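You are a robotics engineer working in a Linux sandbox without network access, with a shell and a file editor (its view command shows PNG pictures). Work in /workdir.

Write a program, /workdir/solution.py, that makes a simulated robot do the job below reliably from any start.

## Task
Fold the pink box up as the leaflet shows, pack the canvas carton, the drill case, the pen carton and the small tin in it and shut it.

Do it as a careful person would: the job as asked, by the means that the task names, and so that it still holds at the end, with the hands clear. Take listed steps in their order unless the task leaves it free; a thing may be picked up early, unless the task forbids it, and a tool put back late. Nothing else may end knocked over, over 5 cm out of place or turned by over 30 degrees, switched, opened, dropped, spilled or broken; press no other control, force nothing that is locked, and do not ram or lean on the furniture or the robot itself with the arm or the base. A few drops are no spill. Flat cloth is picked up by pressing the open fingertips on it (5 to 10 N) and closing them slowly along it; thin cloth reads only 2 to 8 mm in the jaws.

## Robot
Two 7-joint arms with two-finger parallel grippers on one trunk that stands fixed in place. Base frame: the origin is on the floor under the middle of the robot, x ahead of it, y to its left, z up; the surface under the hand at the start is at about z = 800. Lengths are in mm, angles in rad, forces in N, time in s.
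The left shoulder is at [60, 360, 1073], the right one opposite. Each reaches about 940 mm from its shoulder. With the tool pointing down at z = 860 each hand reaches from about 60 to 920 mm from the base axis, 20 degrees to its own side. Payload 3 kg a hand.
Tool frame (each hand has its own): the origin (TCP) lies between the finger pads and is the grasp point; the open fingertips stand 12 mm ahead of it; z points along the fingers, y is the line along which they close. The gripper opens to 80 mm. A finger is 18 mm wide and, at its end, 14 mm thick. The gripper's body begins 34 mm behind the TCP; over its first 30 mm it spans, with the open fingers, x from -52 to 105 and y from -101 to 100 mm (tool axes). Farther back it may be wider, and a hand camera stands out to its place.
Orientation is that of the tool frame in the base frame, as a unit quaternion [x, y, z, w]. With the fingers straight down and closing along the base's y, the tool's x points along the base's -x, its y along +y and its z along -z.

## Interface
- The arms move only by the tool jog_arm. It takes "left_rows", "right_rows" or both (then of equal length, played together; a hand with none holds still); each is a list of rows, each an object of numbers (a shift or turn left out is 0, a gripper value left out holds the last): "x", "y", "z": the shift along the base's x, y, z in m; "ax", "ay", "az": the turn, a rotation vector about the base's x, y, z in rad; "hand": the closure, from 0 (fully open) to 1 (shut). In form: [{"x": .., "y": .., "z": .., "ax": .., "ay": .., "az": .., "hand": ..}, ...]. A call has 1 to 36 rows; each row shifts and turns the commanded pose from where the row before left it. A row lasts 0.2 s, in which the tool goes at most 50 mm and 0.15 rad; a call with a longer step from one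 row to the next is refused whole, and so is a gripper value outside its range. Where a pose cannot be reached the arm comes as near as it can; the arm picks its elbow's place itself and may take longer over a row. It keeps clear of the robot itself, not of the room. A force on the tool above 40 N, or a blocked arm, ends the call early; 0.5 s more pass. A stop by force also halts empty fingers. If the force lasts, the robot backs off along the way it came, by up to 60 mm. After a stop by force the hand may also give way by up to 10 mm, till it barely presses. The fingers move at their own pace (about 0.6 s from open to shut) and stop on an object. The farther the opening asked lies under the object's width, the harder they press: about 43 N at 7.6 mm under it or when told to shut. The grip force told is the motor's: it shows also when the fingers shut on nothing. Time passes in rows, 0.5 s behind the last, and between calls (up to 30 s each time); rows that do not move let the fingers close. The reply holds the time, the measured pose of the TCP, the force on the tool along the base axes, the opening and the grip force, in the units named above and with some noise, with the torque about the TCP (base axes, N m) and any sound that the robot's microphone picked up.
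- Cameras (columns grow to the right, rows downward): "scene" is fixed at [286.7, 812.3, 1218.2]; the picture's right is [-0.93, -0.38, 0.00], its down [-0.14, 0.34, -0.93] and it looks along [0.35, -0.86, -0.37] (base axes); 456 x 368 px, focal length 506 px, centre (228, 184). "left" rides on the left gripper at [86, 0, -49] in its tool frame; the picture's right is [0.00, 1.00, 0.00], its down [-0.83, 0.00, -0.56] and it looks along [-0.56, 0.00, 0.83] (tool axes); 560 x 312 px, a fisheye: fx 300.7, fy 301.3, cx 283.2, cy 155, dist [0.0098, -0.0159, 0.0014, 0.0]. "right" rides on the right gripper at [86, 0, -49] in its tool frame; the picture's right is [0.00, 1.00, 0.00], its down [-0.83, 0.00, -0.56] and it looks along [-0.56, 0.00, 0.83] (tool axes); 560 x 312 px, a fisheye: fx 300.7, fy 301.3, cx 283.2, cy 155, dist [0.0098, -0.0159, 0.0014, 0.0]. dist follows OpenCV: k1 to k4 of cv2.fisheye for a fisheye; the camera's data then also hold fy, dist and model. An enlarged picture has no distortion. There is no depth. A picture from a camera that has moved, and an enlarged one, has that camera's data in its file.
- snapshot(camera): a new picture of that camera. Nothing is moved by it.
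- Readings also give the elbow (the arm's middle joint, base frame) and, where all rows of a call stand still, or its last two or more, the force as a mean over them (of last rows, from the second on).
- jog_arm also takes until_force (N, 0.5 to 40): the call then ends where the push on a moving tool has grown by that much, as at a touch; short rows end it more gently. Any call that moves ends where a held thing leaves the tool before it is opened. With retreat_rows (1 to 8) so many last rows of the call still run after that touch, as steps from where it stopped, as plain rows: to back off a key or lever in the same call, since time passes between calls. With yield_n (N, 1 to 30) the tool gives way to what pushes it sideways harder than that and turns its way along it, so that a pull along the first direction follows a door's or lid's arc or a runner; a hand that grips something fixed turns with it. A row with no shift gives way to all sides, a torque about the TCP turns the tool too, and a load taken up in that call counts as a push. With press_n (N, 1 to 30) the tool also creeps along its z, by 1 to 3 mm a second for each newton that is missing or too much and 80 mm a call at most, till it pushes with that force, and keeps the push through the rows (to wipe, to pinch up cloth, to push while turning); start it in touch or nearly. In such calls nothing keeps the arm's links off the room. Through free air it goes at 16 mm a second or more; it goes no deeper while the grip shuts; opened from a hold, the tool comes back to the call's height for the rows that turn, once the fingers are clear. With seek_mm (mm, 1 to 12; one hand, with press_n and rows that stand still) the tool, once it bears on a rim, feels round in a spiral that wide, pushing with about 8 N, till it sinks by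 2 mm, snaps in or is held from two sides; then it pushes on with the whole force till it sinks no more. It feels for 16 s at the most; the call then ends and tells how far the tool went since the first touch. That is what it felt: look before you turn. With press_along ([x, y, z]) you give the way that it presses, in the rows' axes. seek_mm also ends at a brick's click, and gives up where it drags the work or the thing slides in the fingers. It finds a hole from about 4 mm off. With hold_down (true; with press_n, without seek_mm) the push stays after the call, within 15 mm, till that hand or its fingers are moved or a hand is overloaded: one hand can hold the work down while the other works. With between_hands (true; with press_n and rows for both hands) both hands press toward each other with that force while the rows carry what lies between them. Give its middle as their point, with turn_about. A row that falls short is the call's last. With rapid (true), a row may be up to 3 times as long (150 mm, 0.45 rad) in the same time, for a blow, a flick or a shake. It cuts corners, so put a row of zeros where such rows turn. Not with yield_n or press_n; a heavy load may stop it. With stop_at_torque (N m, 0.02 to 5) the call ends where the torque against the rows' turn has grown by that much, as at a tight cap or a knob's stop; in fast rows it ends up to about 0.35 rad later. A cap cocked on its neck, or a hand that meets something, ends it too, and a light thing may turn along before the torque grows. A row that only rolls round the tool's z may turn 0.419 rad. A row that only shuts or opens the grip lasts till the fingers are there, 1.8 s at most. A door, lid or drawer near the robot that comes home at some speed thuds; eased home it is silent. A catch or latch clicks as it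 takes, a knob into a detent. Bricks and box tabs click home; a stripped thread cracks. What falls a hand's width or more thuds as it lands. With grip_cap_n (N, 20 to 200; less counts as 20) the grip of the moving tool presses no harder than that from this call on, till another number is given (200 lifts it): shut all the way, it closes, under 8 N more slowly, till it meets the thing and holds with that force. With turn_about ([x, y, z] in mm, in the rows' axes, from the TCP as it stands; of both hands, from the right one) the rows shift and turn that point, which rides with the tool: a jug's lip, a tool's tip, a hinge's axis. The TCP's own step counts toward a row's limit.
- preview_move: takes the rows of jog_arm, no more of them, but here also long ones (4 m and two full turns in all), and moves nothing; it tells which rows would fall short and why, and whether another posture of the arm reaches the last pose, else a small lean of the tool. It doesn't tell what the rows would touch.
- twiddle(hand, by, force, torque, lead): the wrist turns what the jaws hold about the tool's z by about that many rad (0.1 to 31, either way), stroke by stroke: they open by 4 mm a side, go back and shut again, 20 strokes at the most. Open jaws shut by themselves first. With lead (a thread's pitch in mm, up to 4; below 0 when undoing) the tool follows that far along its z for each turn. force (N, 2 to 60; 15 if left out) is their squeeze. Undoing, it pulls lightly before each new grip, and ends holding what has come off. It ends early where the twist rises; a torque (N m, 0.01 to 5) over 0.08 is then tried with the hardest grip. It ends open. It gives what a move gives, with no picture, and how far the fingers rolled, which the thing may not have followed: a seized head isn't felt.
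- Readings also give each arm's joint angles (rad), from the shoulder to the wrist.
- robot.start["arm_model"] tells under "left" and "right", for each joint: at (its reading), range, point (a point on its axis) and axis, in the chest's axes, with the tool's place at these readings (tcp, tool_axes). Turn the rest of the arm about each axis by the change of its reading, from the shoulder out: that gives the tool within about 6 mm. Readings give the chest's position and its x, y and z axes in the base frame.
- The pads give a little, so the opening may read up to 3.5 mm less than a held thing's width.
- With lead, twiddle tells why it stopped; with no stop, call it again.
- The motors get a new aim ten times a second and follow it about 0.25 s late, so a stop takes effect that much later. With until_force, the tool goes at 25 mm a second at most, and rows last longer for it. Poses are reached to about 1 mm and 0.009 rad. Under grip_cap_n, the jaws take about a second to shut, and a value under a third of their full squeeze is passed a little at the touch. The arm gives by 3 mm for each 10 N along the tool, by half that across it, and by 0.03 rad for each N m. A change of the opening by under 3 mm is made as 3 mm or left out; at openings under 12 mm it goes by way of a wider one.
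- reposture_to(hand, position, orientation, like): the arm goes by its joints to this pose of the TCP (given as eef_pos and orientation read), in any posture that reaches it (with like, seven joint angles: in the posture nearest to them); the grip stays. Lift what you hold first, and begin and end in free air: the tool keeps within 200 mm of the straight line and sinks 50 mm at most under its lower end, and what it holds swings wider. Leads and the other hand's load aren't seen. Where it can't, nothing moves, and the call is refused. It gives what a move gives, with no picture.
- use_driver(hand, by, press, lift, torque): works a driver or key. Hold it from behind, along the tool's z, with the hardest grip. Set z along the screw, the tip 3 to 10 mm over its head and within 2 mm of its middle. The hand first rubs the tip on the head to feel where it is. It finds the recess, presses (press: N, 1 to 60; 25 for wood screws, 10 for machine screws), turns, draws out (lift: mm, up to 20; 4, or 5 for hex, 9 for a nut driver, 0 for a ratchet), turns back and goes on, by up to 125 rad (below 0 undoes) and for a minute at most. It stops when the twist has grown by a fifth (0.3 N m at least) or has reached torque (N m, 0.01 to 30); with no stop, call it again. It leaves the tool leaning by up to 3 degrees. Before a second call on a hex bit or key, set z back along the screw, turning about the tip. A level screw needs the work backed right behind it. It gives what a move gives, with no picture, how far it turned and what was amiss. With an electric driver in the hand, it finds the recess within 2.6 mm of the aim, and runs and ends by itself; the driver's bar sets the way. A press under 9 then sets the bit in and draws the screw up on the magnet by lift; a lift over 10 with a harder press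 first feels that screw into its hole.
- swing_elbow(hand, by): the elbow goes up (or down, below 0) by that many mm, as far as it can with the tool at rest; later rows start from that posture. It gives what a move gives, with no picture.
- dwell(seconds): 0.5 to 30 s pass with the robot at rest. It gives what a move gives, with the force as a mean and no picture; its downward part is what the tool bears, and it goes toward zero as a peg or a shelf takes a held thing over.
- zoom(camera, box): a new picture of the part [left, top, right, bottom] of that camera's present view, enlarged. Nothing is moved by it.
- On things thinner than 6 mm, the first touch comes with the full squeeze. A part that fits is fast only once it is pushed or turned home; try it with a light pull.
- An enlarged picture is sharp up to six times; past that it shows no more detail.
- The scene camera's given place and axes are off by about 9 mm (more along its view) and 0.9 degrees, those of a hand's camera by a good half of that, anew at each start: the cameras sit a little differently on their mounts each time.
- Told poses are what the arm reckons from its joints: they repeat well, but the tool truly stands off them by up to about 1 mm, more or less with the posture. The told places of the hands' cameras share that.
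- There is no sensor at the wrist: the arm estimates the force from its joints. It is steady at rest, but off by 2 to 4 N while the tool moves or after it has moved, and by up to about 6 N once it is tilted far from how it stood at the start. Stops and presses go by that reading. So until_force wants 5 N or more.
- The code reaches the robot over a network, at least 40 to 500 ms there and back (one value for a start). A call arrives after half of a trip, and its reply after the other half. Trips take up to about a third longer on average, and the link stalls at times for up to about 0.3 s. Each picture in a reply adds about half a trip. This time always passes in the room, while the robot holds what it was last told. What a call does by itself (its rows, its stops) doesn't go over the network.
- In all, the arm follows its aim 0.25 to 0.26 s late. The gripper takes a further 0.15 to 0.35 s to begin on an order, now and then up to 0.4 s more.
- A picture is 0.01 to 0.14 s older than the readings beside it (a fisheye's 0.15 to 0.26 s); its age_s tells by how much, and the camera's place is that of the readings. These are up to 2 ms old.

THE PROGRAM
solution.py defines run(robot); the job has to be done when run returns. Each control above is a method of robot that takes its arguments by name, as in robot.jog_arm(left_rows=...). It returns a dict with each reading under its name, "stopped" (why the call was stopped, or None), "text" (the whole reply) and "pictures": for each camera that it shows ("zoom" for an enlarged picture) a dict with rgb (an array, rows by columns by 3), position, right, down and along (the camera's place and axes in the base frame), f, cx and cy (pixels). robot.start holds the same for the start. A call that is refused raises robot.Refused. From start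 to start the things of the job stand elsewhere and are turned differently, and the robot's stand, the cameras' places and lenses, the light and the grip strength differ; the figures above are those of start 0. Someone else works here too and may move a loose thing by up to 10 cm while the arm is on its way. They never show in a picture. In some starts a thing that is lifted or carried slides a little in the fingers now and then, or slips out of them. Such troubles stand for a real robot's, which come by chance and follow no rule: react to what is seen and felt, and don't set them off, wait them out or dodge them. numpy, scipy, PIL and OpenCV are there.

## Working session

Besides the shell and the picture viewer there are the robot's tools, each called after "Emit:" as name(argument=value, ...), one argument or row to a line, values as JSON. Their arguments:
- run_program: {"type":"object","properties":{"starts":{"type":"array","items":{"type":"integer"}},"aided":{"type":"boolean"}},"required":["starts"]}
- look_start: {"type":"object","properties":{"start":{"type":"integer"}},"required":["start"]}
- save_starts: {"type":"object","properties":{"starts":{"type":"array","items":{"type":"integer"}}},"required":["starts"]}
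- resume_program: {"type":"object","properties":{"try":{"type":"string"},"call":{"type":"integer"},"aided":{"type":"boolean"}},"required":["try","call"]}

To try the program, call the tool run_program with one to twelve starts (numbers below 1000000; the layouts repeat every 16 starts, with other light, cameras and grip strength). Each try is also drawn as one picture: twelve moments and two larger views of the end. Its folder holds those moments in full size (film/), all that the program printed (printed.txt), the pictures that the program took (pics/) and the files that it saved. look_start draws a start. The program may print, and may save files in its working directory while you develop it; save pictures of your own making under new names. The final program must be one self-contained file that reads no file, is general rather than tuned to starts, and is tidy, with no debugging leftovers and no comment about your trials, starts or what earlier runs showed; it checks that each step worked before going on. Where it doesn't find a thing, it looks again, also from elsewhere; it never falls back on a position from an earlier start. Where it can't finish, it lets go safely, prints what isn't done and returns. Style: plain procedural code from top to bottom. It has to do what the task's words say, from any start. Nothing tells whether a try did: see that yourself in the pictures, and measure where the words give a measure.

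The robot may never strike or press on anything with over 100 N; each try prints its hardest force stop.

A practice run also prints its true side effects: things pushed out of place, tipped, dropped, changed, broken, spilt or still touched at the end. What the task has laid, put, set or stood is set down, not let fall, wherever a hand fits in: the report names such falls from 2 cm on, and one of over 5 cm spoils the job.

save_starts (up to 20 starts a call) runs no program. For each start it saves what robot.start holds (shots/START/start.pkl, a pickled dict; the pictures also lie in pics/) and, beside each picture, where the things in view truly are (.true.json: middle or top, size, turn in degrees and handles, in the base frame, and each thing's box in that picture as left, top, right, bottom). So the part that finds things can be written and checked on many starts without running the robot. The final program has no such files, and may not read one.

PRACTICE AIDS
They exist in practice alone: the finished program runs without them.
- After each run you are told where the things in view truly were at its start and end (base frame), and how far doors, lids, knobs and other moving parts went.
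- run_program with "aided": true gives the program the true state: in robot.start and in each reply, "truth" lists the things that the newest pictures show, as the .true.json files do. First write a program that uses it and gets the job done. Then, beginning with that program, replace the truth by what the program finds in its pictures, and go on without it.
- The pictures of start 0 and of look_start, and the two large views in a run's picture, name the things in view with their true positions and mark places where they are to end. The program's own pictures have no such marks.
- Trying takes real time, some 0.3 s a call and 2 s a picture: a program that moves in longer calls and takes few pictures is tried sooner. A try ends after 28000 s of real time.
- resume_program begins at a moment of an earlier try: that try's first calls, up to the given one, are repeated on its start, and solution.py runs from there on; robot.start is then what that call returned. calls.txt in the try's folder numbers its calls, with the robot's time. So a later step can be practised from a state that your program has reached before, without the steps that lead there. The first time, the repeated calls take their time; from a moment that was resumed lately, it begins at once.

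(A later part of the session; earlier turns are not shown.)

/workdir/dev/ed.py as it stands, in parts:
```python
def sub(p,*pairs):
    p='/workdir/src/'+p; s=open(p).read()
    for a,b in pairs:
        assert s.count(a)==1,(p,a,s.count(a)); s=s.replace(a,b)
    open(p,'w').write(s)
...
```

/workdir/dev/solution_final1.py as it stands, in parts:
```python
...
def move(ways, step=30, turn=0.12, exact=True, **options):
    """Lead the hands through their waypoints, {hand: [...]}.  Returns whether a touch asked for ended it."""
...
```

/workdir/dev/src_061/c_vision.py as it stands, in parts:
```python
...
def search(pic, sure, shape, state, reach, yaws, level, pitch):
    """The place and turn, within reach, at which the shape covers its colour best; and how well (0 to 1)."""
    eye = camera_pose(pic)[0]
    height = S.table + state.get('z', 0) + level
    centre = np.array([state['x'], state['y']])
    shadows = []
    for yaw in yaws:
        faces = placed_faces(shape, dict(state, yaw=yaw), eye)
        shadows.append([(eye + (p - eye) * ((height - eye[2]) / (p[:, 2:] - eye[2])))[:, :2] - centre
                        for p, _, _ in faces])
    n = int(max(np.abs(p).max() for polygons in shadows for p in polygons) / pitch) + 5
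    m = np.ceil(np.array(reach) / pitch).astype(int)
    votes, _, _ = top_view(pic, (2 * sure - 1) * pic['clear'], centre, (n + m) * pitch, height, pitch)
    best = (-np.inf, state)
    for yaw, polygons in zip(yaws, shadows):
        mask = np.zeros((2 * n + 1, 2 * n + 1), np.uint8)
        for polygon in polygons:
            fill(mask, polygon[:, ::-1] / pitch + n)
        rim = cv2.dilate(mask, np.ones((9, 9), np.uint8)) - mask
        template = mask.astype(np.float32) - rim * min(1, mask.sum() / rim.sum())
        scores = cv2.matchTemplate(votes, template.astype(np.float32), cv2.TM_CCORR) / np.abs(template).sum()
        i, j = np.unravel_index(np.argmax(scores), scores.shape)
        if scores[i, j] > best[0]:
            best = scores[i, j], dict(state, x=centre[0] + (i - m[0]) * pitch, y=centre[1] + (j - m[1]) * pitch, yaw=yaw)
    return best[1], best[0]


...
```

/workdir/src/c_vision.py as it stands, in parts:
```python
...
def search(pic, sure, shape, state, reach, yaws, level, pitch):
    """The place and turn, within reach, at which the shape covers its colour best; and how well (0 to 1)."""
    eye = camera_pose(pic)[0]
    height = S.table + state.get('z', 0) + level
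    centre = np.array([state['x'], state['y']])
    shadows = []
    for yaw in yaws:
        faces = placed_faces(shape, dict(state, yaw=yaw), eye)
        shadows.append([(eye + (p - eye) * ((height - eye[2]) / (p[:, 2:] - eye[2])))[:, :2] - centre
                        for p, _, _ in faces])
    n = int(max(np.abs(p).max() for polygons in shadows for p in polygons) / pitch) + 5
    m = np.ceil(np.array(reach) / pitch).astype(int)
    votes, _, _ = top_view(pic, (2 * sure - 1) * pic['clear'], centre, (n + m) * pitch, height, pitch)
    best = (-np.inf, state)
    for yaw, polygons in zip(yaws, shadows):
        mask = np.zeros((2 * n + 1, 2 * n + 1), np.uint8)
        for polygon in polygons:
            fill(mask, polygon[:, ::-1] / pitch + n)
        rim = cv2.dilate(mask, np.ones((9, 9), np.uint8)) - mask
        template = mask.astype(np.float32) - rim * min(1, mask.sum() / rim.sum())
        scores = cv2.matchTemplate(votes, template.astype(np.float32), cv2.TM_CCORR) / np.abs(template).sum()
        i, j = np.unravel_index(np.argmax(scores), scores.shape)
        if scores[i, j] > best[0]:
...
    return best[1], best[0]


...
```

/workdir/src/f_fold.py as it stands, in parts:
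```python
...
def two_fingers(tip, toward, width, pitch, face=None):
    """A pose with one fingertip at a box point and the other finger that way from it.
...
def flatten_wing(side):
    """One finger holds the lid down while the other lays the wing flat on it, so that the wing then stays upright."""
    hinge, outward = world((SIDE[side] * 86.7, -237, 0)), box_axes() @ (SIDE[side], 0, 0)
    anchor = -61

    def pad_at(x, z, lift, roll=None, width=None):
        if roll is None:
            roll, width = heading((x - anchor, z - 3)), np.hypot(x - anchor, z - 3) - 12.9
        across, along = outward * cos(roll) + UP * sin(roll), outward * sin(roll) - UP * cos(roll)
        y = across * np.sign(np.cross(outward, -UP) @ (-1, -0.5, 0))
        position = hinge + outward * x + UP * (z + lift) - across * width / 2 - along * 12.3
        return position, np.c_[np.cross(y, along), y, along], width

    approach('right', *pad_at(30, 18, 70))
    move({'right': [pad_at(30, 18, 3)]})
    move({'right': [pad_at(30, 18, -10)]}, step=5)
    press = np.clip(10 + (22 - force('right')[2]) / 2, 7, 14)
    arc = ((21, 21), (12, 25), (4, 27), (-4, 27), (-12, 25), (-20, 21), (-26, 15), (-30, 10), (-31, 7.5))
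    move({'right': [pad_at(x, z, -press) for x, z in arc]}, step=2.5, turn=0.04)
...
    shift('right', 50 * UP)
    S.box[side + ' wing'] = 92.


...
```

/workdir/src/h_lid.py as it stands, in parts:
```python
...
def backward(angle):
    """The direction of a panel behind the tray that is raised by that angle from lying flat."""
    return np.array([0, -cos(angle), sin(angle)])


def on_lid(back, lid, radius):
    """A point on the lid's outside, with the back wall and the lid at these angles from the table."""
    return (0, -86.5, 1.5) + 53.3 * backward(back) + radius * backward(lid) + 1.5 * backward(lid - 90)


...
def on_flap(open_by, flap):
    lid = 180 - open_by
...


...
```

```bash
cd /workdir && sed -n 880,1240p solution.py
```

```text
def push_ear(side, end):
    """While the other hand holds the box, swing the ear right round with shut fingers, so that its crease sets."""
    other = 'left' if side == 'right' else 'right'
    s, e = SIDE[side], 1 if end == 'front' else -1
    if other not in S.holding:
        hold_wall(other, -10 * e if other == 'left' else 0)
    release_wall(side)
    stretch = np.linalg.norm(world((s * 138, e * 125, 0))[:2] - SHOULDER[side])
    axes = ry(-np.clip((stretch - 760) / 3, 0, 20)) @ leaning(side, 10)

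    def beside(angle, gap=14, z=42):
        x, y = 106 - 42 * sin(angle) + gap * cos(angle), 83.3 + 42 * cos(angle) + gap * sin(angle)
        return world((s * x, e * y, z)), axes

    approach(side, *beside(0, 32, 122), 0)
    move({side: [beside(0, 32)]})
    move({side: [beside(a) for a in np.linspace(0, 178, 13)]})
    move({side: [beside(a) for a in np.linspace(178, 60, 5)] + [beside(60, z=130)]})
    S.box.update({f'{side} {end} ear': 90., side + ' wall': 56., other + ' wall': 69.})


def ear_is_in(side, end):
    """A back ear has to stand nearly square, as one that sticks out keeps the back wall from rising."""
    name = f'{side} {end} ear'
    see_box({name: np.arange(0, 121, 6), side + ' wall': np.arange(40, 91, 5)}, side,
            (SIDE[side] * 150, 50 if end == 'front' else -70, 0), 320)
    return S.box[name] > (83 if end == 'back' else 72)


def fold_ears():
    for side, end in (('right', 'front'), ('left', 'front'), ('left', 'back'), ('right', 'back')):
        attempt(f'fold the {side} {end} ear', [side], lambda: push_ear(side, end), lambda: ear_is_in(side, end))


# ---------------------------------------------------------------- the front wall and the inner wall

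def two_fingers(tip, toward, width, pitch, face=None):
    """A pose with one fingertip at a box point and the other finger that way from it.

    pitch points the fingers toward the back; with face (a normal) the fingertip lies against that plane.
    """
    y = unit(toward)
    z = rx(-pitch) @ -UP
    z = unit(z - y * (z @ y))
    x = np.cross(y, z)
    tip = np.array(tip, float)
    if face is not None:
        tip += face * (8.6 * abs(x @ face) + 6.45 * abs(y @ face))
    return world(tip + y * (width / 2 + 6.45) - z * 12.3), box_axes() @ np.c_[x, y, z], width


def on_inner_wall(x, front, curl, radius):
    """A point on the outside of the inner wall, and the normal there, as it is curled over the front wall."""
    def ray(angle):
        return np.array([0, cos(angle), sin(angle)])

    top = min(0.85 * curl, 90)
    point = np.array([x, 86.5, 1.5]) + 53.2 * ray(front) + 6.6 * ray(front + top) + (radius - 6.6) * ray(front + curl)
    return point + 1.5 * ray(front + curl - 90), ray(front + curl - 90)


def curl_over(front, curl, radius, low, pitch, x=34, behind=20):
    """One finger curls the inner wall while the other keeps the left wall upright."""
    point, normal = on_inner_wall(x, front, curl, radius)
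    toward = np.array([59, -behind, min(0, low - (point + 8 * normal)[2])])
    return two_fingers(point, toward, min(80, np.linalg.norm(toward) - 6.45), pitch, normal)


def raise_front():
    """Get one finger under the overhanging inner wall, sweep it up with the front wall and curl it over."""
    approach('left', *two_fingers((57, 222, 110), (58, -10, -20), 80, 25))
    move({'left': [two_fingers(tip, (58, -10, -20), 80, 25) for tip in ((57, 222, 20), (57, 215, -25), (57, 196, -25))]})
    move({'left': [two_fingers((57, 86.5 + r * cos(a), 1.5 + r * sin(a)), (58, -10 - a / 9, -20 - a / 9), 80, 25)
                   for a, r in ((5, 101), (20, 98), (35, 95), (50, 92), (65, 90))]}, step=15)
    point, normal = on_inner_wall(57, 88, 5, 36)
    move({'left': [two_fingers(point, (58, -20, -44), 80, 10, normal)]}, step=15)
    for step in ((90, 15, 36, 42, 10), (90, 45, 40, 39, 5), (90, 70, 44, 36, 0),
                 (88, 82, 40, 33, 0), (88, 92, 38, 33, 0), (89, 110, 38, 33, 0)):
        move({'left': [curl_over(*step)]}, step=10)


def raise_front_again(front, curl):
    """With the front wall sprung half open: set the left wall upright, then push just above the wall's top."""
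    wide, close = (curl_over(front - 4, curl - 4, 12, 39, 0, x, 54) for x in (72, 35))
    approach('left', wide[0] + box_axes() @ (0, 10, 90), wide[1], 80)
    move({'left': [wide, close]}, step=15)
    move({'left': [curl_over(a, curl + 15, 12, 38, 0, 34, behind)
                   for a, behind in zip(np.linspace(front, 96, 5), (50, 43, 35, 27, 20))]}, step=8)
    move({'left': [curl_over(94, max(curl + 15, 105), 16, 33, 0), curl_over(91, 120, 28, 33, -3)]}, step=6)


def roll_front():
    """Raise the front wall, roll the inner wall over the ears, and press its tabs home."""
    park('right')
    hold_wall('right', -55, 40, 180, RIGHT_ELBOW_OUT)
    move({'right': [wall_pose('right', -55, a, 40, 180) for a in (72, 81, 90)]})
    shift('right', -7 * UP, step=4)

    if S.box['front wall'] < 25:
        raise_front()
    else:
        raise_front_again(S.box['front wall'], S.box['wall top'] + S.box['inner wall'])
    for curl, pitch in ((130, -5), (150, -8)):
        move({'left': [curl_over(89, curl, 38, 33, pitch)]}, step=10)

    # Swing the free finger round to the front, and pinch the two walls together with the inner finger low.
    way = []
    for i, angle in enumerate((-20, 0, 25, 50, 70, 90)):
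        point, normal = on_inner_wall(34 + 3 * i, 89, 155, 38)
        way.append(two_fingers(point, (cos(angle), sin(angle), 0), 80, 0, normal))
    move({'left': way}, turn=0.148)
    if force('left')[2] > 18:
        raise RuntimeError('an ear props the inner wall')
    for y, z, width in ((47.5, 18, 45), (55.5, 14, 24)):
        move({'left': [two_fingers((49, y, z), (0, cos(9), sin(9)), width, 0)]})
    press_tabs_home()


def press_tabs_home():
    """The inner finger keeps the inner wall over its slots while the palm presses on the wall's top."""
    middle, heard = 83.2, S.clicks
    for push in (1.5, 3, 0, 4):
        move({'left': [two_fingers((49, middle - 11.2, 15), (0, cos(9), sin(9)), 3.5, 0)]})
        set_jaws('left', 0)
        for lean in (0, -5, 2):
            move({'left': [two_fingers((49, middle - 11.2, 15), (0, cos(lean), sin(lean)), 9.6, 0)[:2]]}, turn=0.08)
        middle = in_box(measured('left')[0])[1]
        set_jaws('left', 13)
        for z in (14, 10, 6, 2, -1, -3, -5):
            move({'left': [two_fingers((49, middle - 11.2 + push, z), (0, cos(3), sin(3)), 13, 0)[:2]]}, step=4)
            if z < 0 and force('left')[2] > 18:
                break
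        if S.clicks > heard and in_box(measured('left')[0])[2] < 24.5:
            break
    set_jaws('left', 40)
    shift('left', 55 * UP)
    shift('left', box_axes() @ (90, 0, 60))


def front_is_locked():
    park('left')
    release_wall('right')
    names = ('front wall', 'wall top', 'inner wall', 'left wall', 'right wall')
    guesses = [dict(zip(names, map(float, angles)))
               for angles in ((90, 90, 90, 90, 90), (52, 55, 43, 65, 65), (52, 55, 13, 65, 65), (0, 0, 0, 65, 65))]
    see_box({name: np.arange(0, 96, 5) for name in names if name != 'wall top'}, guesses=guesses)
    return min(S.box[name] for name in ('front wall', 'left wall', 'right wall')) > 82


def fold_front():
    release_wall('left')
    park('left')
    stretch = np.hypot(S.edge + 35 - SHOULDER['left'][0], S.lane - SHOULDER['left'][1])
    place_tray(35 - np.clip(1.5 * (stretch - 835), 0, 30), 60, (0, -60, 0))
    attempt('roll the front wall', ['left'], roll_front, front_is_locked)
    S.box.update({name: 90. for name in PANELS if name.endswith(('ear', 'wall', 'top')) and name != 'back wall'})


# ---------------------------------------------------------------- the lid's wings and flap

def slide_tray(x, y, yaw):
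    """Move the tray over the table by its right wall."""
    hold_wall('right', -30, 40, 180)
    position, axes = measured('right')
    position, axes = in_box(position), box_axes().T @ axes
    begin = np.array([S.box['x'], S.box['y'], S.box['yaw']])
    way = []
    for t in np.linspace(0, 1, 13):
        S.box.update(zip(('x', 'y', 'yaw'), begin + t * (np.array([x, y, yaw]) - begin)))
        way.append((world(position), box_axes() @ axes))
    move({'right': way}, step=25, turn=0.1)
    release_wall('right')


def place_tray(inset, yaw, at, slack=8):
    def is_there():
        see_box(at=at)
        return np.hypot(S.box['x'] - S.edge - inset, S.box['y'] - S.lane) < slack and abs(S.box['yaw'] - yaw) < 4

    if not is_there():
        attempt('move the tray', ['right'], lambda: slide_tray(S.edge + inset, S.lane, yaw), is_there)


def flatten_wing(side):
    """One finger holds the lid down while the other lays the wing flat on it, so that the wing then stays upright."""
    hinge, outward = world((SIDE[side] * 86.7, -237, 0)), box_axes() @ (SIDE[side], 0, 0)
    anchor = -61

    def pad_at(x, z, lift, roll=None, width=None):
        if roll is None:
            roll, width = heading((x - anchor, z - 3)), np.hypot(x - anchor, z - 3) - 12.9
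        across, along = outward * cos(roll) + UP * sin(roll), outward * sin(roll) - UP * cos(roll)
        y = across * np.sign(np.cross(outward, -UP) @ (-1, -0.5, 0))
        position = hinge + outward * x + UP * (z + lift) - across * width / 2 - along * 12.3
        return position, np.c_[np.cross(y, along), y, along], width

    approach('right', *pad_at(30, 18, 70))
    move({'right': [pad_at(30, 18, 3)]})
    move({'right': [pad_at(30, 18, -10)]}, step=5)
    press = np.clip(10 + (22 - force('right')[2]) / 2, 7, 14)
    arc = ((21, 21), (12, 25), (4, 27), (-4, 27), (-12, 25), (-20, 21), (-26, 15), (-30, 10), (-31, 7.5))
    move({'right': [pad_at(x, z, -press) for x, z in arc]}, step=2.5, turn=0.04)
    move({'right': [pad_at(x, z, 0, 0, 17)[:2] for x, z in ((-30, 9), (-27, 18), (-17, 33), (-2, 43), (8, 60))]}, step=8)
    shift('right', 50 * UP)
    S.box[side + ' wing'] = 92.


def fold_wings():
    place_tray(195, -90, (0, -130, 0))
    for side in HANDS:
        fold_panel(side + ' wing', (SIDE[side] * 86.7, -260), 44, 124)


def fold_flap():
    place_tray(97, -25, (0, -130, 0))
    fold_panel('flap', (0, -303), 44, 124)


def set_wings():
    place_tray(100, 0, (0, -130, 0))
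    for side in HANDS:
        attempt(f'set the {side} wing upright', ['right'], lambda: flatten_wing(side),
                lambda: crease_within(side + ' wing', 85, 110, at=(0, -150, 0), distance=360,
                                      tilt=24 - 10 * SIDE[side]))


# ---------------------------------------------------------------- planning a grip

HAND_BODY = np.array([(x, s * y) for x, y in ((32, 102), (105, 45), (-32, 102), (-52, 45)) for s in (1, -1)])


def footprint(centre, yaw, length, width):
    corners = np.array([(1, 1), (1, -1), (-1, -1), (-1, 1)]) * (length / 2, width / 2)
    return centre + corners @ rz(yaw)[:2, :2].T


def item_corners(name, state):
    return footprint(place_of(state), state['yaw'], ITEMS[name].length, ITEMS[name].width)


def place_of(state):
    return np.array([state['x'], state['y']])


def gap_between(a, b):
    """The gap between two convex outlines; below 0 where they overlap."""
    gaps = []
    for first, second in ((a, b), (b, a)):
        hull = cv2.convexHull(first.astype(np.float32))[:, 0]
        for side in np.roll(hull, -1, 0) - hull:
            normal = unit((side[1], -side[0]))
            gaps.append((second @ normal).min() - (first @ normal).max())
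    return max(gaps)


def room_among_things(name, outline):
    others = [item_corners(other, state) for other, state in S.items.items() if other != name]
    return min(gap_between(outline, other) for other in others + [tray_corners()])


def tray_corners():
    return footprint(place_of(S.box), S.box['yaw'], 186, 176)


def grip_point(name, state, hand, yaw):
    offset = ITEMS[name].grip if hand == 'right' else 0
    return place_of(state) - offset * np.array([cos(yaw), sin(yaw)])


def plan_grip(name, state, hand):
    """The hand's turn that leaves it most room at the thing, and that room."""
    item = ITEMS[name]
    yaws = wrap(state['yaw'], 180) + np.array([0, -180, 180]) if item.length > item.width else np.arange(-90, 91, 15)
    plans = []
    for yaw in yaws[np.abs(yaws) <= 110]:
        tcp = grip_point(name, state, hand, yaw)
        body = tcp + HAND_BODY @ (rz(yaw) @ DOWN)[:2, :2].T
        room = min(room_among_things(name, footprint(tcp, yaw, 20, item.width + 50)),
                   gap_between(body, tray_corners()),
                   max(S.leaflet[0] + 10 - body[:, 0].max(), S.leaflet[1] - 25 - body[:, 1].max()),
                   785 - np.linalg.norm(tcp - SHOULDER[hand]))
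        plans.append((min(room, 12) - abs(yaw + 30 * SIDE[hand]) / 100, yaw, room))
    return max(plans)[1:]


def plan_hand_over(name):
    """A free spot where the left hand can lay the thing and the right one can take it, or None."""
    def room_at(spot):
        corners = item_corners(name, spot)
        room = min(20, room_among_things(name, corners), corners[:, 0].min() - S.edge)
        for hand in HANDS:
            if room > 5:
                room = min(room, plan_grip(name, spot, hand)[1])
        return room

    turns = (0., 45., -45., 90.) if ITEMS[name].length > ITEMS[name].width else (0.,)
    spots = [dict(x=S.edge + x, y=y, yaw=yaw) for yaw in turns
             for y in (-20, 20, 60, 100, 140, -60, -100, -140) for x in (100, 80, 120, 55)]
    free = [spot for spot in spots if room_at(spot) > 5]
    return max(free, key=lambda spot: room_at(spot) - abs(spot['yaw']) / 4, default=None)


def plan_drag(name, helps):
    """The shortest free shift of the thing to a place of which helps says yes, or None."""
    state = S.items[name]
    for length in range(20, 121, 15):
        for direction in (180, 210, 150, 240, 120, 270, 90, 315, 45, 0):
            by = length * np.array([cos(direction), sin(direction)])
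            goal = dict(state, x=state['x'] + by[0], y=state['y'] + by[1])
            start, end = item_corners(name, state), item_corners(name, goal)
            if (end[:, 0].min() > S.edge + 5 and end[:, 0].max() < S.leaflet[0] - 15
                    and room_among_things(name, np.r_[start + 0.3 * by, end]) > 4 and helps(goal)):
                return by
    return None


# ---------------------------------------------------------------- handling the things

def find_on_table(name):
    """Look for a thing where it last was, then all over the table."""
    views = [(S.edge + 110, y) for y in (40, 200, -120, S.lane - 230)]
    if name in S.items:
        views.insert(0, place_of(S.items.pop(name)))
    for near in views:
        pic = look_at('right', np.array([S.edge + 110, min(near[1], 190), S.table]), 15, 380, 10)
        state = find_item(pic, name, (S.edge + 110, near[1]), (140, 210))
        if state and gap_between(item_corners(name, state), tray_corners()) > -5:
            S.items[name] = state
            return True
    return False


def find_in_tray(name):
    """Where the thing lies in the tray, as (X, Y, turn from the Y axis), or None."""
    for y, distance, tilt in ((0, 310, 30), (-50, 340, 20), (40, 380, 12)):
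        pic = see_box(at=(0, y, 0), distance=distance, tilt=tilt)
        state = find_item(pic, name, place_of(S.box), (76, 70), 3, ITEMS[name].least)
        if state:
            turn = wrap(state['yaw'] - S.box['yaw'] - 90, 180) if ITEMS[name].length > ITEMS[name].width else 0
            return (*in_box(np.r_[place_of(state), 0])[:2], turn)
    return None


def drag_item(name, by):
    """Draw a thing over the table with the shut fingertips pressed on its top."""
    state, item = S.items[name], ITEMS[name]
    hand = 'right' if np.linalg.norm(place_of(state) - SHOULDER['right']) < 780 else 'left'
    take_turn(hand)
    axes = ry(-10) @ DOWN
    start = np.r_[place_of(state) - 3 * unit(by), S.table + item.height] - axes @ (8.6, 0, 12.3)
    approach(hand, start + 90 * UP, axes, 4)
    move({hand: [(start + 8 * UP, axes)]})
    if move({hand: [(start - 8 * UP, axes)]}, step=4, until_force=6):
        move({hand: [(start - 5 * UP, axes), (start - 5 * UP + np.r_[1.1 * by, 0], axes)]}, step=8)
    shift(hand, 90 * UP)
    state.update(x=state['x'] + by[0], y=state['y'] + by[1])


def take_turn(hand):
    """Only one hand at a time works among the things."""
```

```bash
cd /workdir && sed -n 1240,1600p solution.py
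```

```text
    """Only one hand at a time works among the things."""
    other = 'left' if hand == 'right' else 'right'
    if np.linalg.norm(S.aim[other][0] - PARK[other]) > 10:
        park(other)


def pick_up(name, hand):
    """Look at the thing from just above it, grip it gently and lift it a little."""
    item = ITEMS[name]
    take_turn(hand)
    for _ in range(3):
        state = S.items[name]
        yaw, room = plan_grip(name, state, hand)
        if room < 0:
            raise RuntimeError(f'no room to grip the {name}')
        axes = rz(yaw) @ DOWN
        for height in (130, 190):
            approach(hand, np.r_[grip_point(name, state, hand, yaw), S.table + height], axes, 80)
            seen = find_item(take_picture(hand), name, place_of(state), (40, 40))
            if seen:
                break
        else:
            raise RuntimeError(f'the {name} is no longer where it was')
        S.items[name] = seen
        if np.linalg.norm(place_of(seen) - place_of(state)) < 8 and abs(plan_grip(name, seen, hand)[0] - yaw) < 20:
            break
    yaw, room = plan_grip(name, seen, hand)
    if room < -4:
        raise RuntimeError(f'no room to grip the {name}')
    position, axes = np.r_[grip_point(name, seen, hand, yaw), S.table + GRIP_HEIGHT], rz(yaw) @ DOWN
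    move({hand: [(position + 85 * UP, axes, item.width + 18), (position + 24 * UP, axes)]}, step=25, turn=0.148)
    if move({hand: [(position, axes)]}, step=6, until_force=8):
        raise RuntimeError(f'the fingers have come down on the {name}')
    set_jaws(hand, 0, grip_cap_n=20)
    if abs(opening(hand) - item.width) > 5:
        raise RuntimeError(f'the fingers have missed the {name}')
    S.load = hand, name
    shift(hand, CARRY_HEIGHT * UP, step=12)


def carry(way):
    hand, name = S.load
    move({hand: way}, step=25, turn=0.11)
    if abs(opening(hand) - ITEMS[name].width) > 5:
        raise RuntimeError(f'the {name} has slipped')


def set_down(lowest):
    """Lower the held thing till it stands, and open the fingers."""
    hand, name = S.load
    position, axes = S.aim[hand]
    move({hand: [(np.r_[position[:2], min(position[2], lowest + 26)], axes)]}, step=20)
    move({hand: [(np.r_[position[:2], lowest], axes)]}, step=5, until_force=7)
    S.load = None
    set_jaws(hand, ITEMS[name].width + 6, grip_cap_n=200)


def hand_over(name, spot):
    """The left hand brings a far thing within the right hand's reach."""
    pick_up(name, 'left')
    position, axes = S.aim['left']
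    midway = np.array([S.edge + 85, (position[1] + spot['y']) / 2, position[2]])
    turned = rz(plan_grip(name, spot, 'left')[0]) @ DOWN
    carry([(midway, half_turned(axes, turned)), (np.r_[place_of(spot), position[2]], turned)])
    set_down(S.table + GRIP_HEIGHT - 1)
    shift('left', 100 * UP)
    S.items[name] = spot


def shove(name, x, y):
    """With shut fingers, push a thing that lies at (x, y) in the tray to its side wall."""
    item = ITEMS[name]
    s, axes = np.sign(item.shove), box_axes() @ rz(90) @ DOWN
    begin, end = x - s * (item.width / 2 + 21), item.slot[0] + item.shove - s * (item.width / 2 + 11.5)
    move({'right': [(world((begin, y, max(46, in_box(S.aim['right'][0])[2]))), axes)]})
    set_jaws('right', 0)
    move({'right': [(world((begin, y, 46)), axes)]})
    if not move({'right': [(world((begin, y, 25)), axes)]}, step=6, until_force=8):
        move({'right': [(world((end, y, 25)), axes), (world((end - 4 * s, y, 29)), axes)]}, step=8)


def put_in_tray(name):
    item = ITEMS[name]
    pick_up(name, 'right')
    position, axes = S.aim['right']
    inside = box_axes() @ rz(90) @ DOWN
    staging = np.r_[S.edge + 90, S.box['y'] + 200, position[2]]
    slot = world((item.slot[0], item.slot[1] - item.grip, GRIP_HEIGHT + 70))
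    carry([(staging, axes), (staging, half_turned(axes, inside)), (staging, inside)])
    carry([(np.r_[staging[:2], slot[2]], inside), (slot, inside)])
    set_down(S.table + GRIP_HEIGHT + 3)
    del S.items[name]
    if item.shove:
        shift('right', 22 * UP)
        shove(name, *item.slot)
    shift('right', 90 * UP)


def lies_well(name, x, y, turn):
    """Whether the thing leaves the wings and the flap their room, and the middle of the tray free."""
    item = ITEMS[name]
    corners = footprint(np.array([x, y]), 90 + turn, item.length, item.width)
    inside = np.abs(corners[:, 0]).max() < 85.5 and -85 < corners[:, 1].min() and corners[:, 1].max() < 75
    return inside and (not item.shove or abs(x) > abs(item.slot[0] + item.shove) - 4)


def next_move(waiting):
    """The simplest thing to do next: into the tray, over to the right hand, or out of a tight place."""
    ready = [name for name in waiting if name != 'canvas carton'] or list(waiting)
    ready.sort(key=lambda name: S.items[name]['y'])
    for name in ready:
        if plan_grip(name, S.items[name], 'right')[1] > 3:
            return name, put_in_tray, ()
    spots = {name: plan_hand_over(name) for name in ready}
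    for name in ready:
        if spots[name] and plan_grip(name, S.items[name], 'left')[1] > 3:
            return name, hand_over, (spots[name],)
    for name in ready:
        hands = HANDS if spots[name] else ['right']
        by = plan_drag(name, lambda goal: max(plan_grip(name, goal, hand)[1] for hand in hands) > 10)
        if by is not None:
            return name, drag_item, (by,)
    for name in sorted(waiting, key=lambda name: S.items[name]['y']):
        room = room_among_things(name, item_corners(name, S.items[name]))
        by = plan_drag(name, lambda goal: room_among_things(name, item_corners(name, goal)) > room + 15)
        if by is not None:
            return name, drag_item, (by,)
    raise RuntimeError('no room to grip ' + ' or '.join('the ' + name for name in ready))


def drop_load():
    """After trouble: put down what is still held, and take the hands up."""
    if S.load:
        hand, name = S.load
        S.aim[hand] = position, _ = measured(hand)
        over_tray = gap_between(footprint(position[:2], 0, 2, 2), tray_corners()) < 0
        if opening(hand) > ITEMS[name].width - 8:
            set_down(S.table + GRIP_HEIGHT + (3 if over_tray else -1))
        S.load = None
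    for hand in HANDS:
        if S.aim[hand][0][2] < S.table + 110:
            set_jaws(hand, opening(hand) + 6, grip_cap_n=200)
            shift(hand, (S.table + 130 - S.aim[hand][0][2]) * UP, exact=False)


def pack():
    waiting = list(ITEMS)
    place_tray(100, 0, (0, -60, 0), slack=12)
    for _ in range(20):
        take_turn('right')
        pic = look_at('right', np.array([S.edge + 110, 110, S.table]), 10, 420, 10)
        for name in list(waiting):
            state = find_item(pic, name, (S.edge + 110, 130), (140, 300))
            if state:
                S.items[name] = state
        for name in [name for name in waiting if name not in S.items]:
            if not find_on_table(name):
                raise RuntimeError(f'the {name} is not to be seen')
        name, action, details = next_move(waiting)
        try:
            action(name, *details)
        except RuntimeError as trouble:
            print(f'pack the {name}: {trouble}')
            drop_load()
            S.items.pop(name, None)
        if name not in S.items:
            take_turn('right')
            place = find_in_tray(name)
            for _ in range(2):
                if place and ITEMS[name].shove and not lies_well(name, *place):
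                    approach('right', world((place[0], place[1], 110)), box_axes() @ rz(90) @ DOWN, 0)
                    shove(name, *place[:2])
                    shift('right', 90 * UP)
                    place = find_in_tray(name)
            if place:
                waiting.remove(name)
        if not waiting:
            return
    raise RuntimeError('could not pack ' + ' or '.join('the ' + name for name in waiting))


# ---------------------------------------------------------------- shutting the lid

def backward(angle):
    """The direction of a panel behind the tray that is raised by that angle from lying flat."""
    return np.array([0, -cos(angle), sin(angle)])


def on_lid(back, lid, radius):
    """A point on the lid's outside, with the back wall and the lid at these angles from the table."""
    return (0, -86.5, 1.5) + 53.3 * backward(back) + radius * backward(lid) + 1.5 * backward(lid - 90)


def flap_grip(back, lid, flap, slack=0):
    point = on_lid(back, lid, 163.2 + slack) + 1.5 * backward(lid + 90) + 34.3 * backward(lid + flap)
    return world(point), box_axes() @ rx(90 - lid - flap) @ DOWN


def fingertip_on_lid(back, lid, radius, pitch, spin, width):
    """The right hand's foremost fingertip corner on the lid's outside."""
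    axes = rx(pitch) @ rz(spin) @ DOWN
    corner = on_lid(back, lid, radius) + (8.6, 0, 0)
    return world(corner - axes @ (-8.6, width / 2 + 12.9, 12.3)), box_axes() @ axes, width


def cradle(open_by, gap=0):
    """One finger behind the back wall and the other on the lid, which stands open by that angle."""
    rise = 1.5 + 8.8 * cos(open_by) - (2 + gap) * sin(open_by)
    axes = rx(open_by + np.degrees(np.arcsin(rise / 80))) @ DOWN
    return world((0, -88.5 - gap, 46) + axes @ (0, 40, -12.3)), box_axes() @ axes, 80


def from_the_front(point, width):
    """The left hand's fingertips, slanting down from the front, with their lower edge at a box point."""
    axes = rx(-45) @ rz(-90) @ DOWN
    return world(point - axes @ (-8.6, 0, 12.3)), box_axes() @ axes, width


def on_flap(open_by, flap):
    lid = 180 - open_by
    return on_lid(90, lid, 163.2) + 1.5 * backward(lid + 90) + 24 * backward(lid + flap) + 1.5 * backward(lid + flap - 90)


def steady_tray():
    """The left fingertips press on the front wall's upper edge."""
    edge = np.array([0, 84.4, 59.8])
    approach('left', *from_the_front(edge + (0, 40, 80), 60))
    move({'left': [from_the_front(edge + 4 * UP, 60)]})
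    move({'left': [from_the_front(edge - 6 * UP, 60)]}, step=5)


def raise_lid():
    """Lift the lid upright by its flap, so that it afterwards stands high enough to get behind."""
    back, bend, flap = S.box['back wall'], S.box['lid'], S.box['flap']
    position, axes = flap_grip(back, back + bend, flap)
    approach('right', position - 70 * axes[:, 2], axes, 44)
    move({'right': [(position, axes)]}, step=25)
    set_jaws('right', 0)
    if not 1 < opening('right') < 5:
        raise RuntimeError('the jaws have missed the flap')
    up = np.arange(back + 4, 89, 4)
    move({'right': [flap_grip(a, max(a, back + bend), flap - 0.2 * a, 1) for a in up]}, step=18)
    move({'right': [flap_grip(a, a, flap - 0.36 * (a - 40)) for a in range(82, 39, -6)]}, step=25)
    set_jaws('right', 60)
    shift('right', 60 * UP)


def swing_lid_over():
    """Get the fingers behind the raised lid, and push it up and over till the hand cradles it.

    The wings pass over the back ears only if the back wall rises first.  So a lid that is
    still in line with the back wall is pushed near its end, and one that is bent near its crease.
    """
    back, bend = S.box['back wall'], S.box['lid']
    if bend < 15:
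        way = [(a, a, 150, 45, spin, 0) for a, spin in ((30, 90), (45, 90), (55, 90), (60, 60), (65, 30))]
        way += [(a, a, 150, 45, 0, 4 * (a - 70)) for a in range(70, 91, 4)]
        way += [(90, a, radius, pitch, 0, 80) for a, radius, pitch in ((105, 150, 45), (120, 140, 42), (135, 110, 36))]
        way = [step for step in way if step[1] > back + bend - 3]
    else:
        way = [(a, a + bend, 15, 40, 90, 0) for a in np.linspace(back, 90, 8)]
        way += [(90, 136 + 2 * i, radius, 38 - 2 * i, spin, width)
                for i, (radius, spin, width) in enumerate(((22, 45, 0), (30, 0, 0), (48, 0, 27), (67, 0, 54)))]
    _, _, radius, _, spin, width = way[0]
    position, axes, _ = fingertip_on_lid(back - 13, back + bend - 13, radius, 38, spin, width)
    behind = position + box_axes() @ (0, -55, 5)
    approach('right', behind + 120 * UP, axes, width)
    move({'right': [(behind, axes), (position, axes)]})
    move({'right': [fingertip_on_lid(*step) for step in way + [(90, 145, 85, 30, 0, 80)]]}, step=20, turn=0.148)
    move({'right': [cradle(35, 8), cradle(34)]}, step=5, turn=0.06)


def tuck_flap():
    """The left fingertips bend the flap in behind the front wall while the right hand lowers the lid."""
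    shift('left', box_axes() @ (0, 70, 20))
    move({'right': [cradle(28), cradle(21)]}, step=5, turn=0.06)
    touch = on_flap(21, min(S.box['flap'], 64))
    move({'left': [from_the_front(touch + off, 40) for off in ((0, 25, 20), (0, 5, 3))]}, step=25)
    move({'left': [from_the_front(on_flap(21, a), 40) for a in (70, 85, 95, 105, 116)]}, step=4)
    tips = [on_flap(a, 116) for a in (19, 17, 15, 13.5)] + [np.array((0, y, 69.)) for y in (70.5, 73, 76)]
    move({'left': [from_the_front(tip, 40) for tip in tips],
          'right': [cradle(a) for a in (19, 17, 14.5, 12, 10.5, 9, 7.5)]}, step=40)
    move({'left': [from_the_front(np.array(point), 40) for point in ((0, 100, 75), (0, 160, 130))]}, step=25)
    move({'right': [cradle(4), cradle(0)]}, step=5, turn=0.04)
    shift('right', box_axes() @ (0, -3, 8), step=4)
    shift('right', 120 * UP, step=20)


def close_lid():
    steady_tray()
    for _ in range(2):
        if S.box['back wall'] < 21:
            raise_lid()
            see_box({'back wall': np.arange(0, 61, 3), 'flap': np.arange(40, 91, 5)}, at=(0, -230, 40), distance=330,
                    guesses=({'back wall': 26.}, {'back wall': 0., 'lid': 26.}))
    if S.box['back wall'] < 21:
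        raise RuntimeError('the lid does not stay raised')
    swing_lid_over()
    tuck_flap()


def lid_is_shut():
    park('left')
    guesses = [{'back wall': float(back), 'lid': float(lid), 'flap': 88. if back + lid > 160 else 60.}
               for back in range(0, 91, 5) for lid in range(0, min(back + 21, 96), 5)]
    see_box({'back wall': np.arange(0, 91, 3), 'lid': np.arange(0, 97, 3), 'flap': np.arange(40, 91, 5)},
            at=(0, -190, 40), distance=420, tilt=10, guesses=guesses)
    return S.box['back wall'] > 82 and S.box['back wall'] + S.box['lid'] > 175


def shut_lid():
    park('left')
    park('right')
    place_tray(100, 0, (0, -130, 0), slack=12)
    attempt('shut the lid', HANDS, close_lid, lid_is_shut)
    park('right')


# ---------------------------------------------------------------- the job

STEPS = (
    ('look round', survey),
    ("lay the blank at the table's edge", lay_blank),
    ("calibrate the left hand's camera", calibrate_left),
    ('fold the side walls', fold_side_walls),
    ('fold the ears', fold_ears),
    ('roll the front wall', fold_front),
    ("fold the lid's wings", fold_wings),
    ("fold the lid's flap", fold_flap),
    ('set the wings upright', set_wings),
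    ('pack the four things', pack),
    ('shut the lid', shut_lid),
)


def let_go():
    for hand in HANDS:
        try:
            drop_load()
            back_off(hand)
            park(hand)
        except (RuntimeError, S.robot.Refused) as trouble:
            print(f'The {hand} hand could not be taken clear: {trouble}')


def run(robot):
    S.robot, S.reply = robot, robot.start
    S.aim = {hand: measured(hand) for hand in HANDS}
    S.mount = {hand: np.zeros(6) for hand in HANDS}
    S.table, S.holding, S.load, S.clicks = 800., set(), None, 0
    for i, (_, step) in enumerate(STEPS):
        try:
            step()
        except Exception as trouble:
            print(f'Stopped: {trouble}.  Not done: ' + '; '.join(what for what, _ in STEPS[i:]) + '.')
            let_go()
            return
    print('The box is folded, packed and shut.')
```

```bash
cd /workdir && python - <<'EOF'
import sys
sys.path.insert(0,'dev')
from ed import sub
sub('c_vision.py',("""            best = scores[i, j], dict(state, x=centre[0] + (i - m[0]) * pitch, y=centre[1] + (j - m[1]) * pitch, yaw=yaw)
""","""            x, y = centre + (np.array([i, j]) - m) * pitch
            best = scores[i, j], dict(state, x=x, y=y, yaw=yaw)
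"""))
sub('f_fold.py',("""    move({'left': [two_fingers(tip, (58, -10, -20), 80, 25) for tip in ((57, 222, 20), (57, 215, -25), (57, 196, -25))]})
""","""    move({'left': [two_fingers(tip, (58, -10, -20), 80, 25)
                   for tip in ((57, 222, 20), (57, 215, -25), (57, 196, -25))]})
"""),("""    move({'right': [pad_at(x, z, 0, 0, 17)[:2] for x, z in ((-30, 9), (-27, 18), (-17, 33), (-2, 43), (8, 60))]}, step=8)
""","""    rise = ((-30, 9), (-27, 18), (-17, 33), (-2, 43), (8, 60))
    move({'right': [pad_at(x, z, 0, 0, 17)[:2] for x, z in rise]}, step=8)
"""))
sub('h_lid.py',("""    return on_lid(90, lid, 163.2) + 1.5 * backward(lid + 90) + 24 * backward(lid + flap) + 1.5 * backward(lid + flap - 90)
""","""    crease = on_lid(90, lid, 163.2) + 1.5 * backward(lid + 90)
    return crease + 24 * backward(lid + flap) + 1.5 * backward(lid + flap - 90)
"""))
EOF
python dev/build.py final && awk 'length>120' solution.py; wc -l solution.py; grep -n "truth\|open(" solution.py; cp -r src dev/src_final1; cp solution.py dev/solution_final1.py
```

```text
1601 solution.py
```

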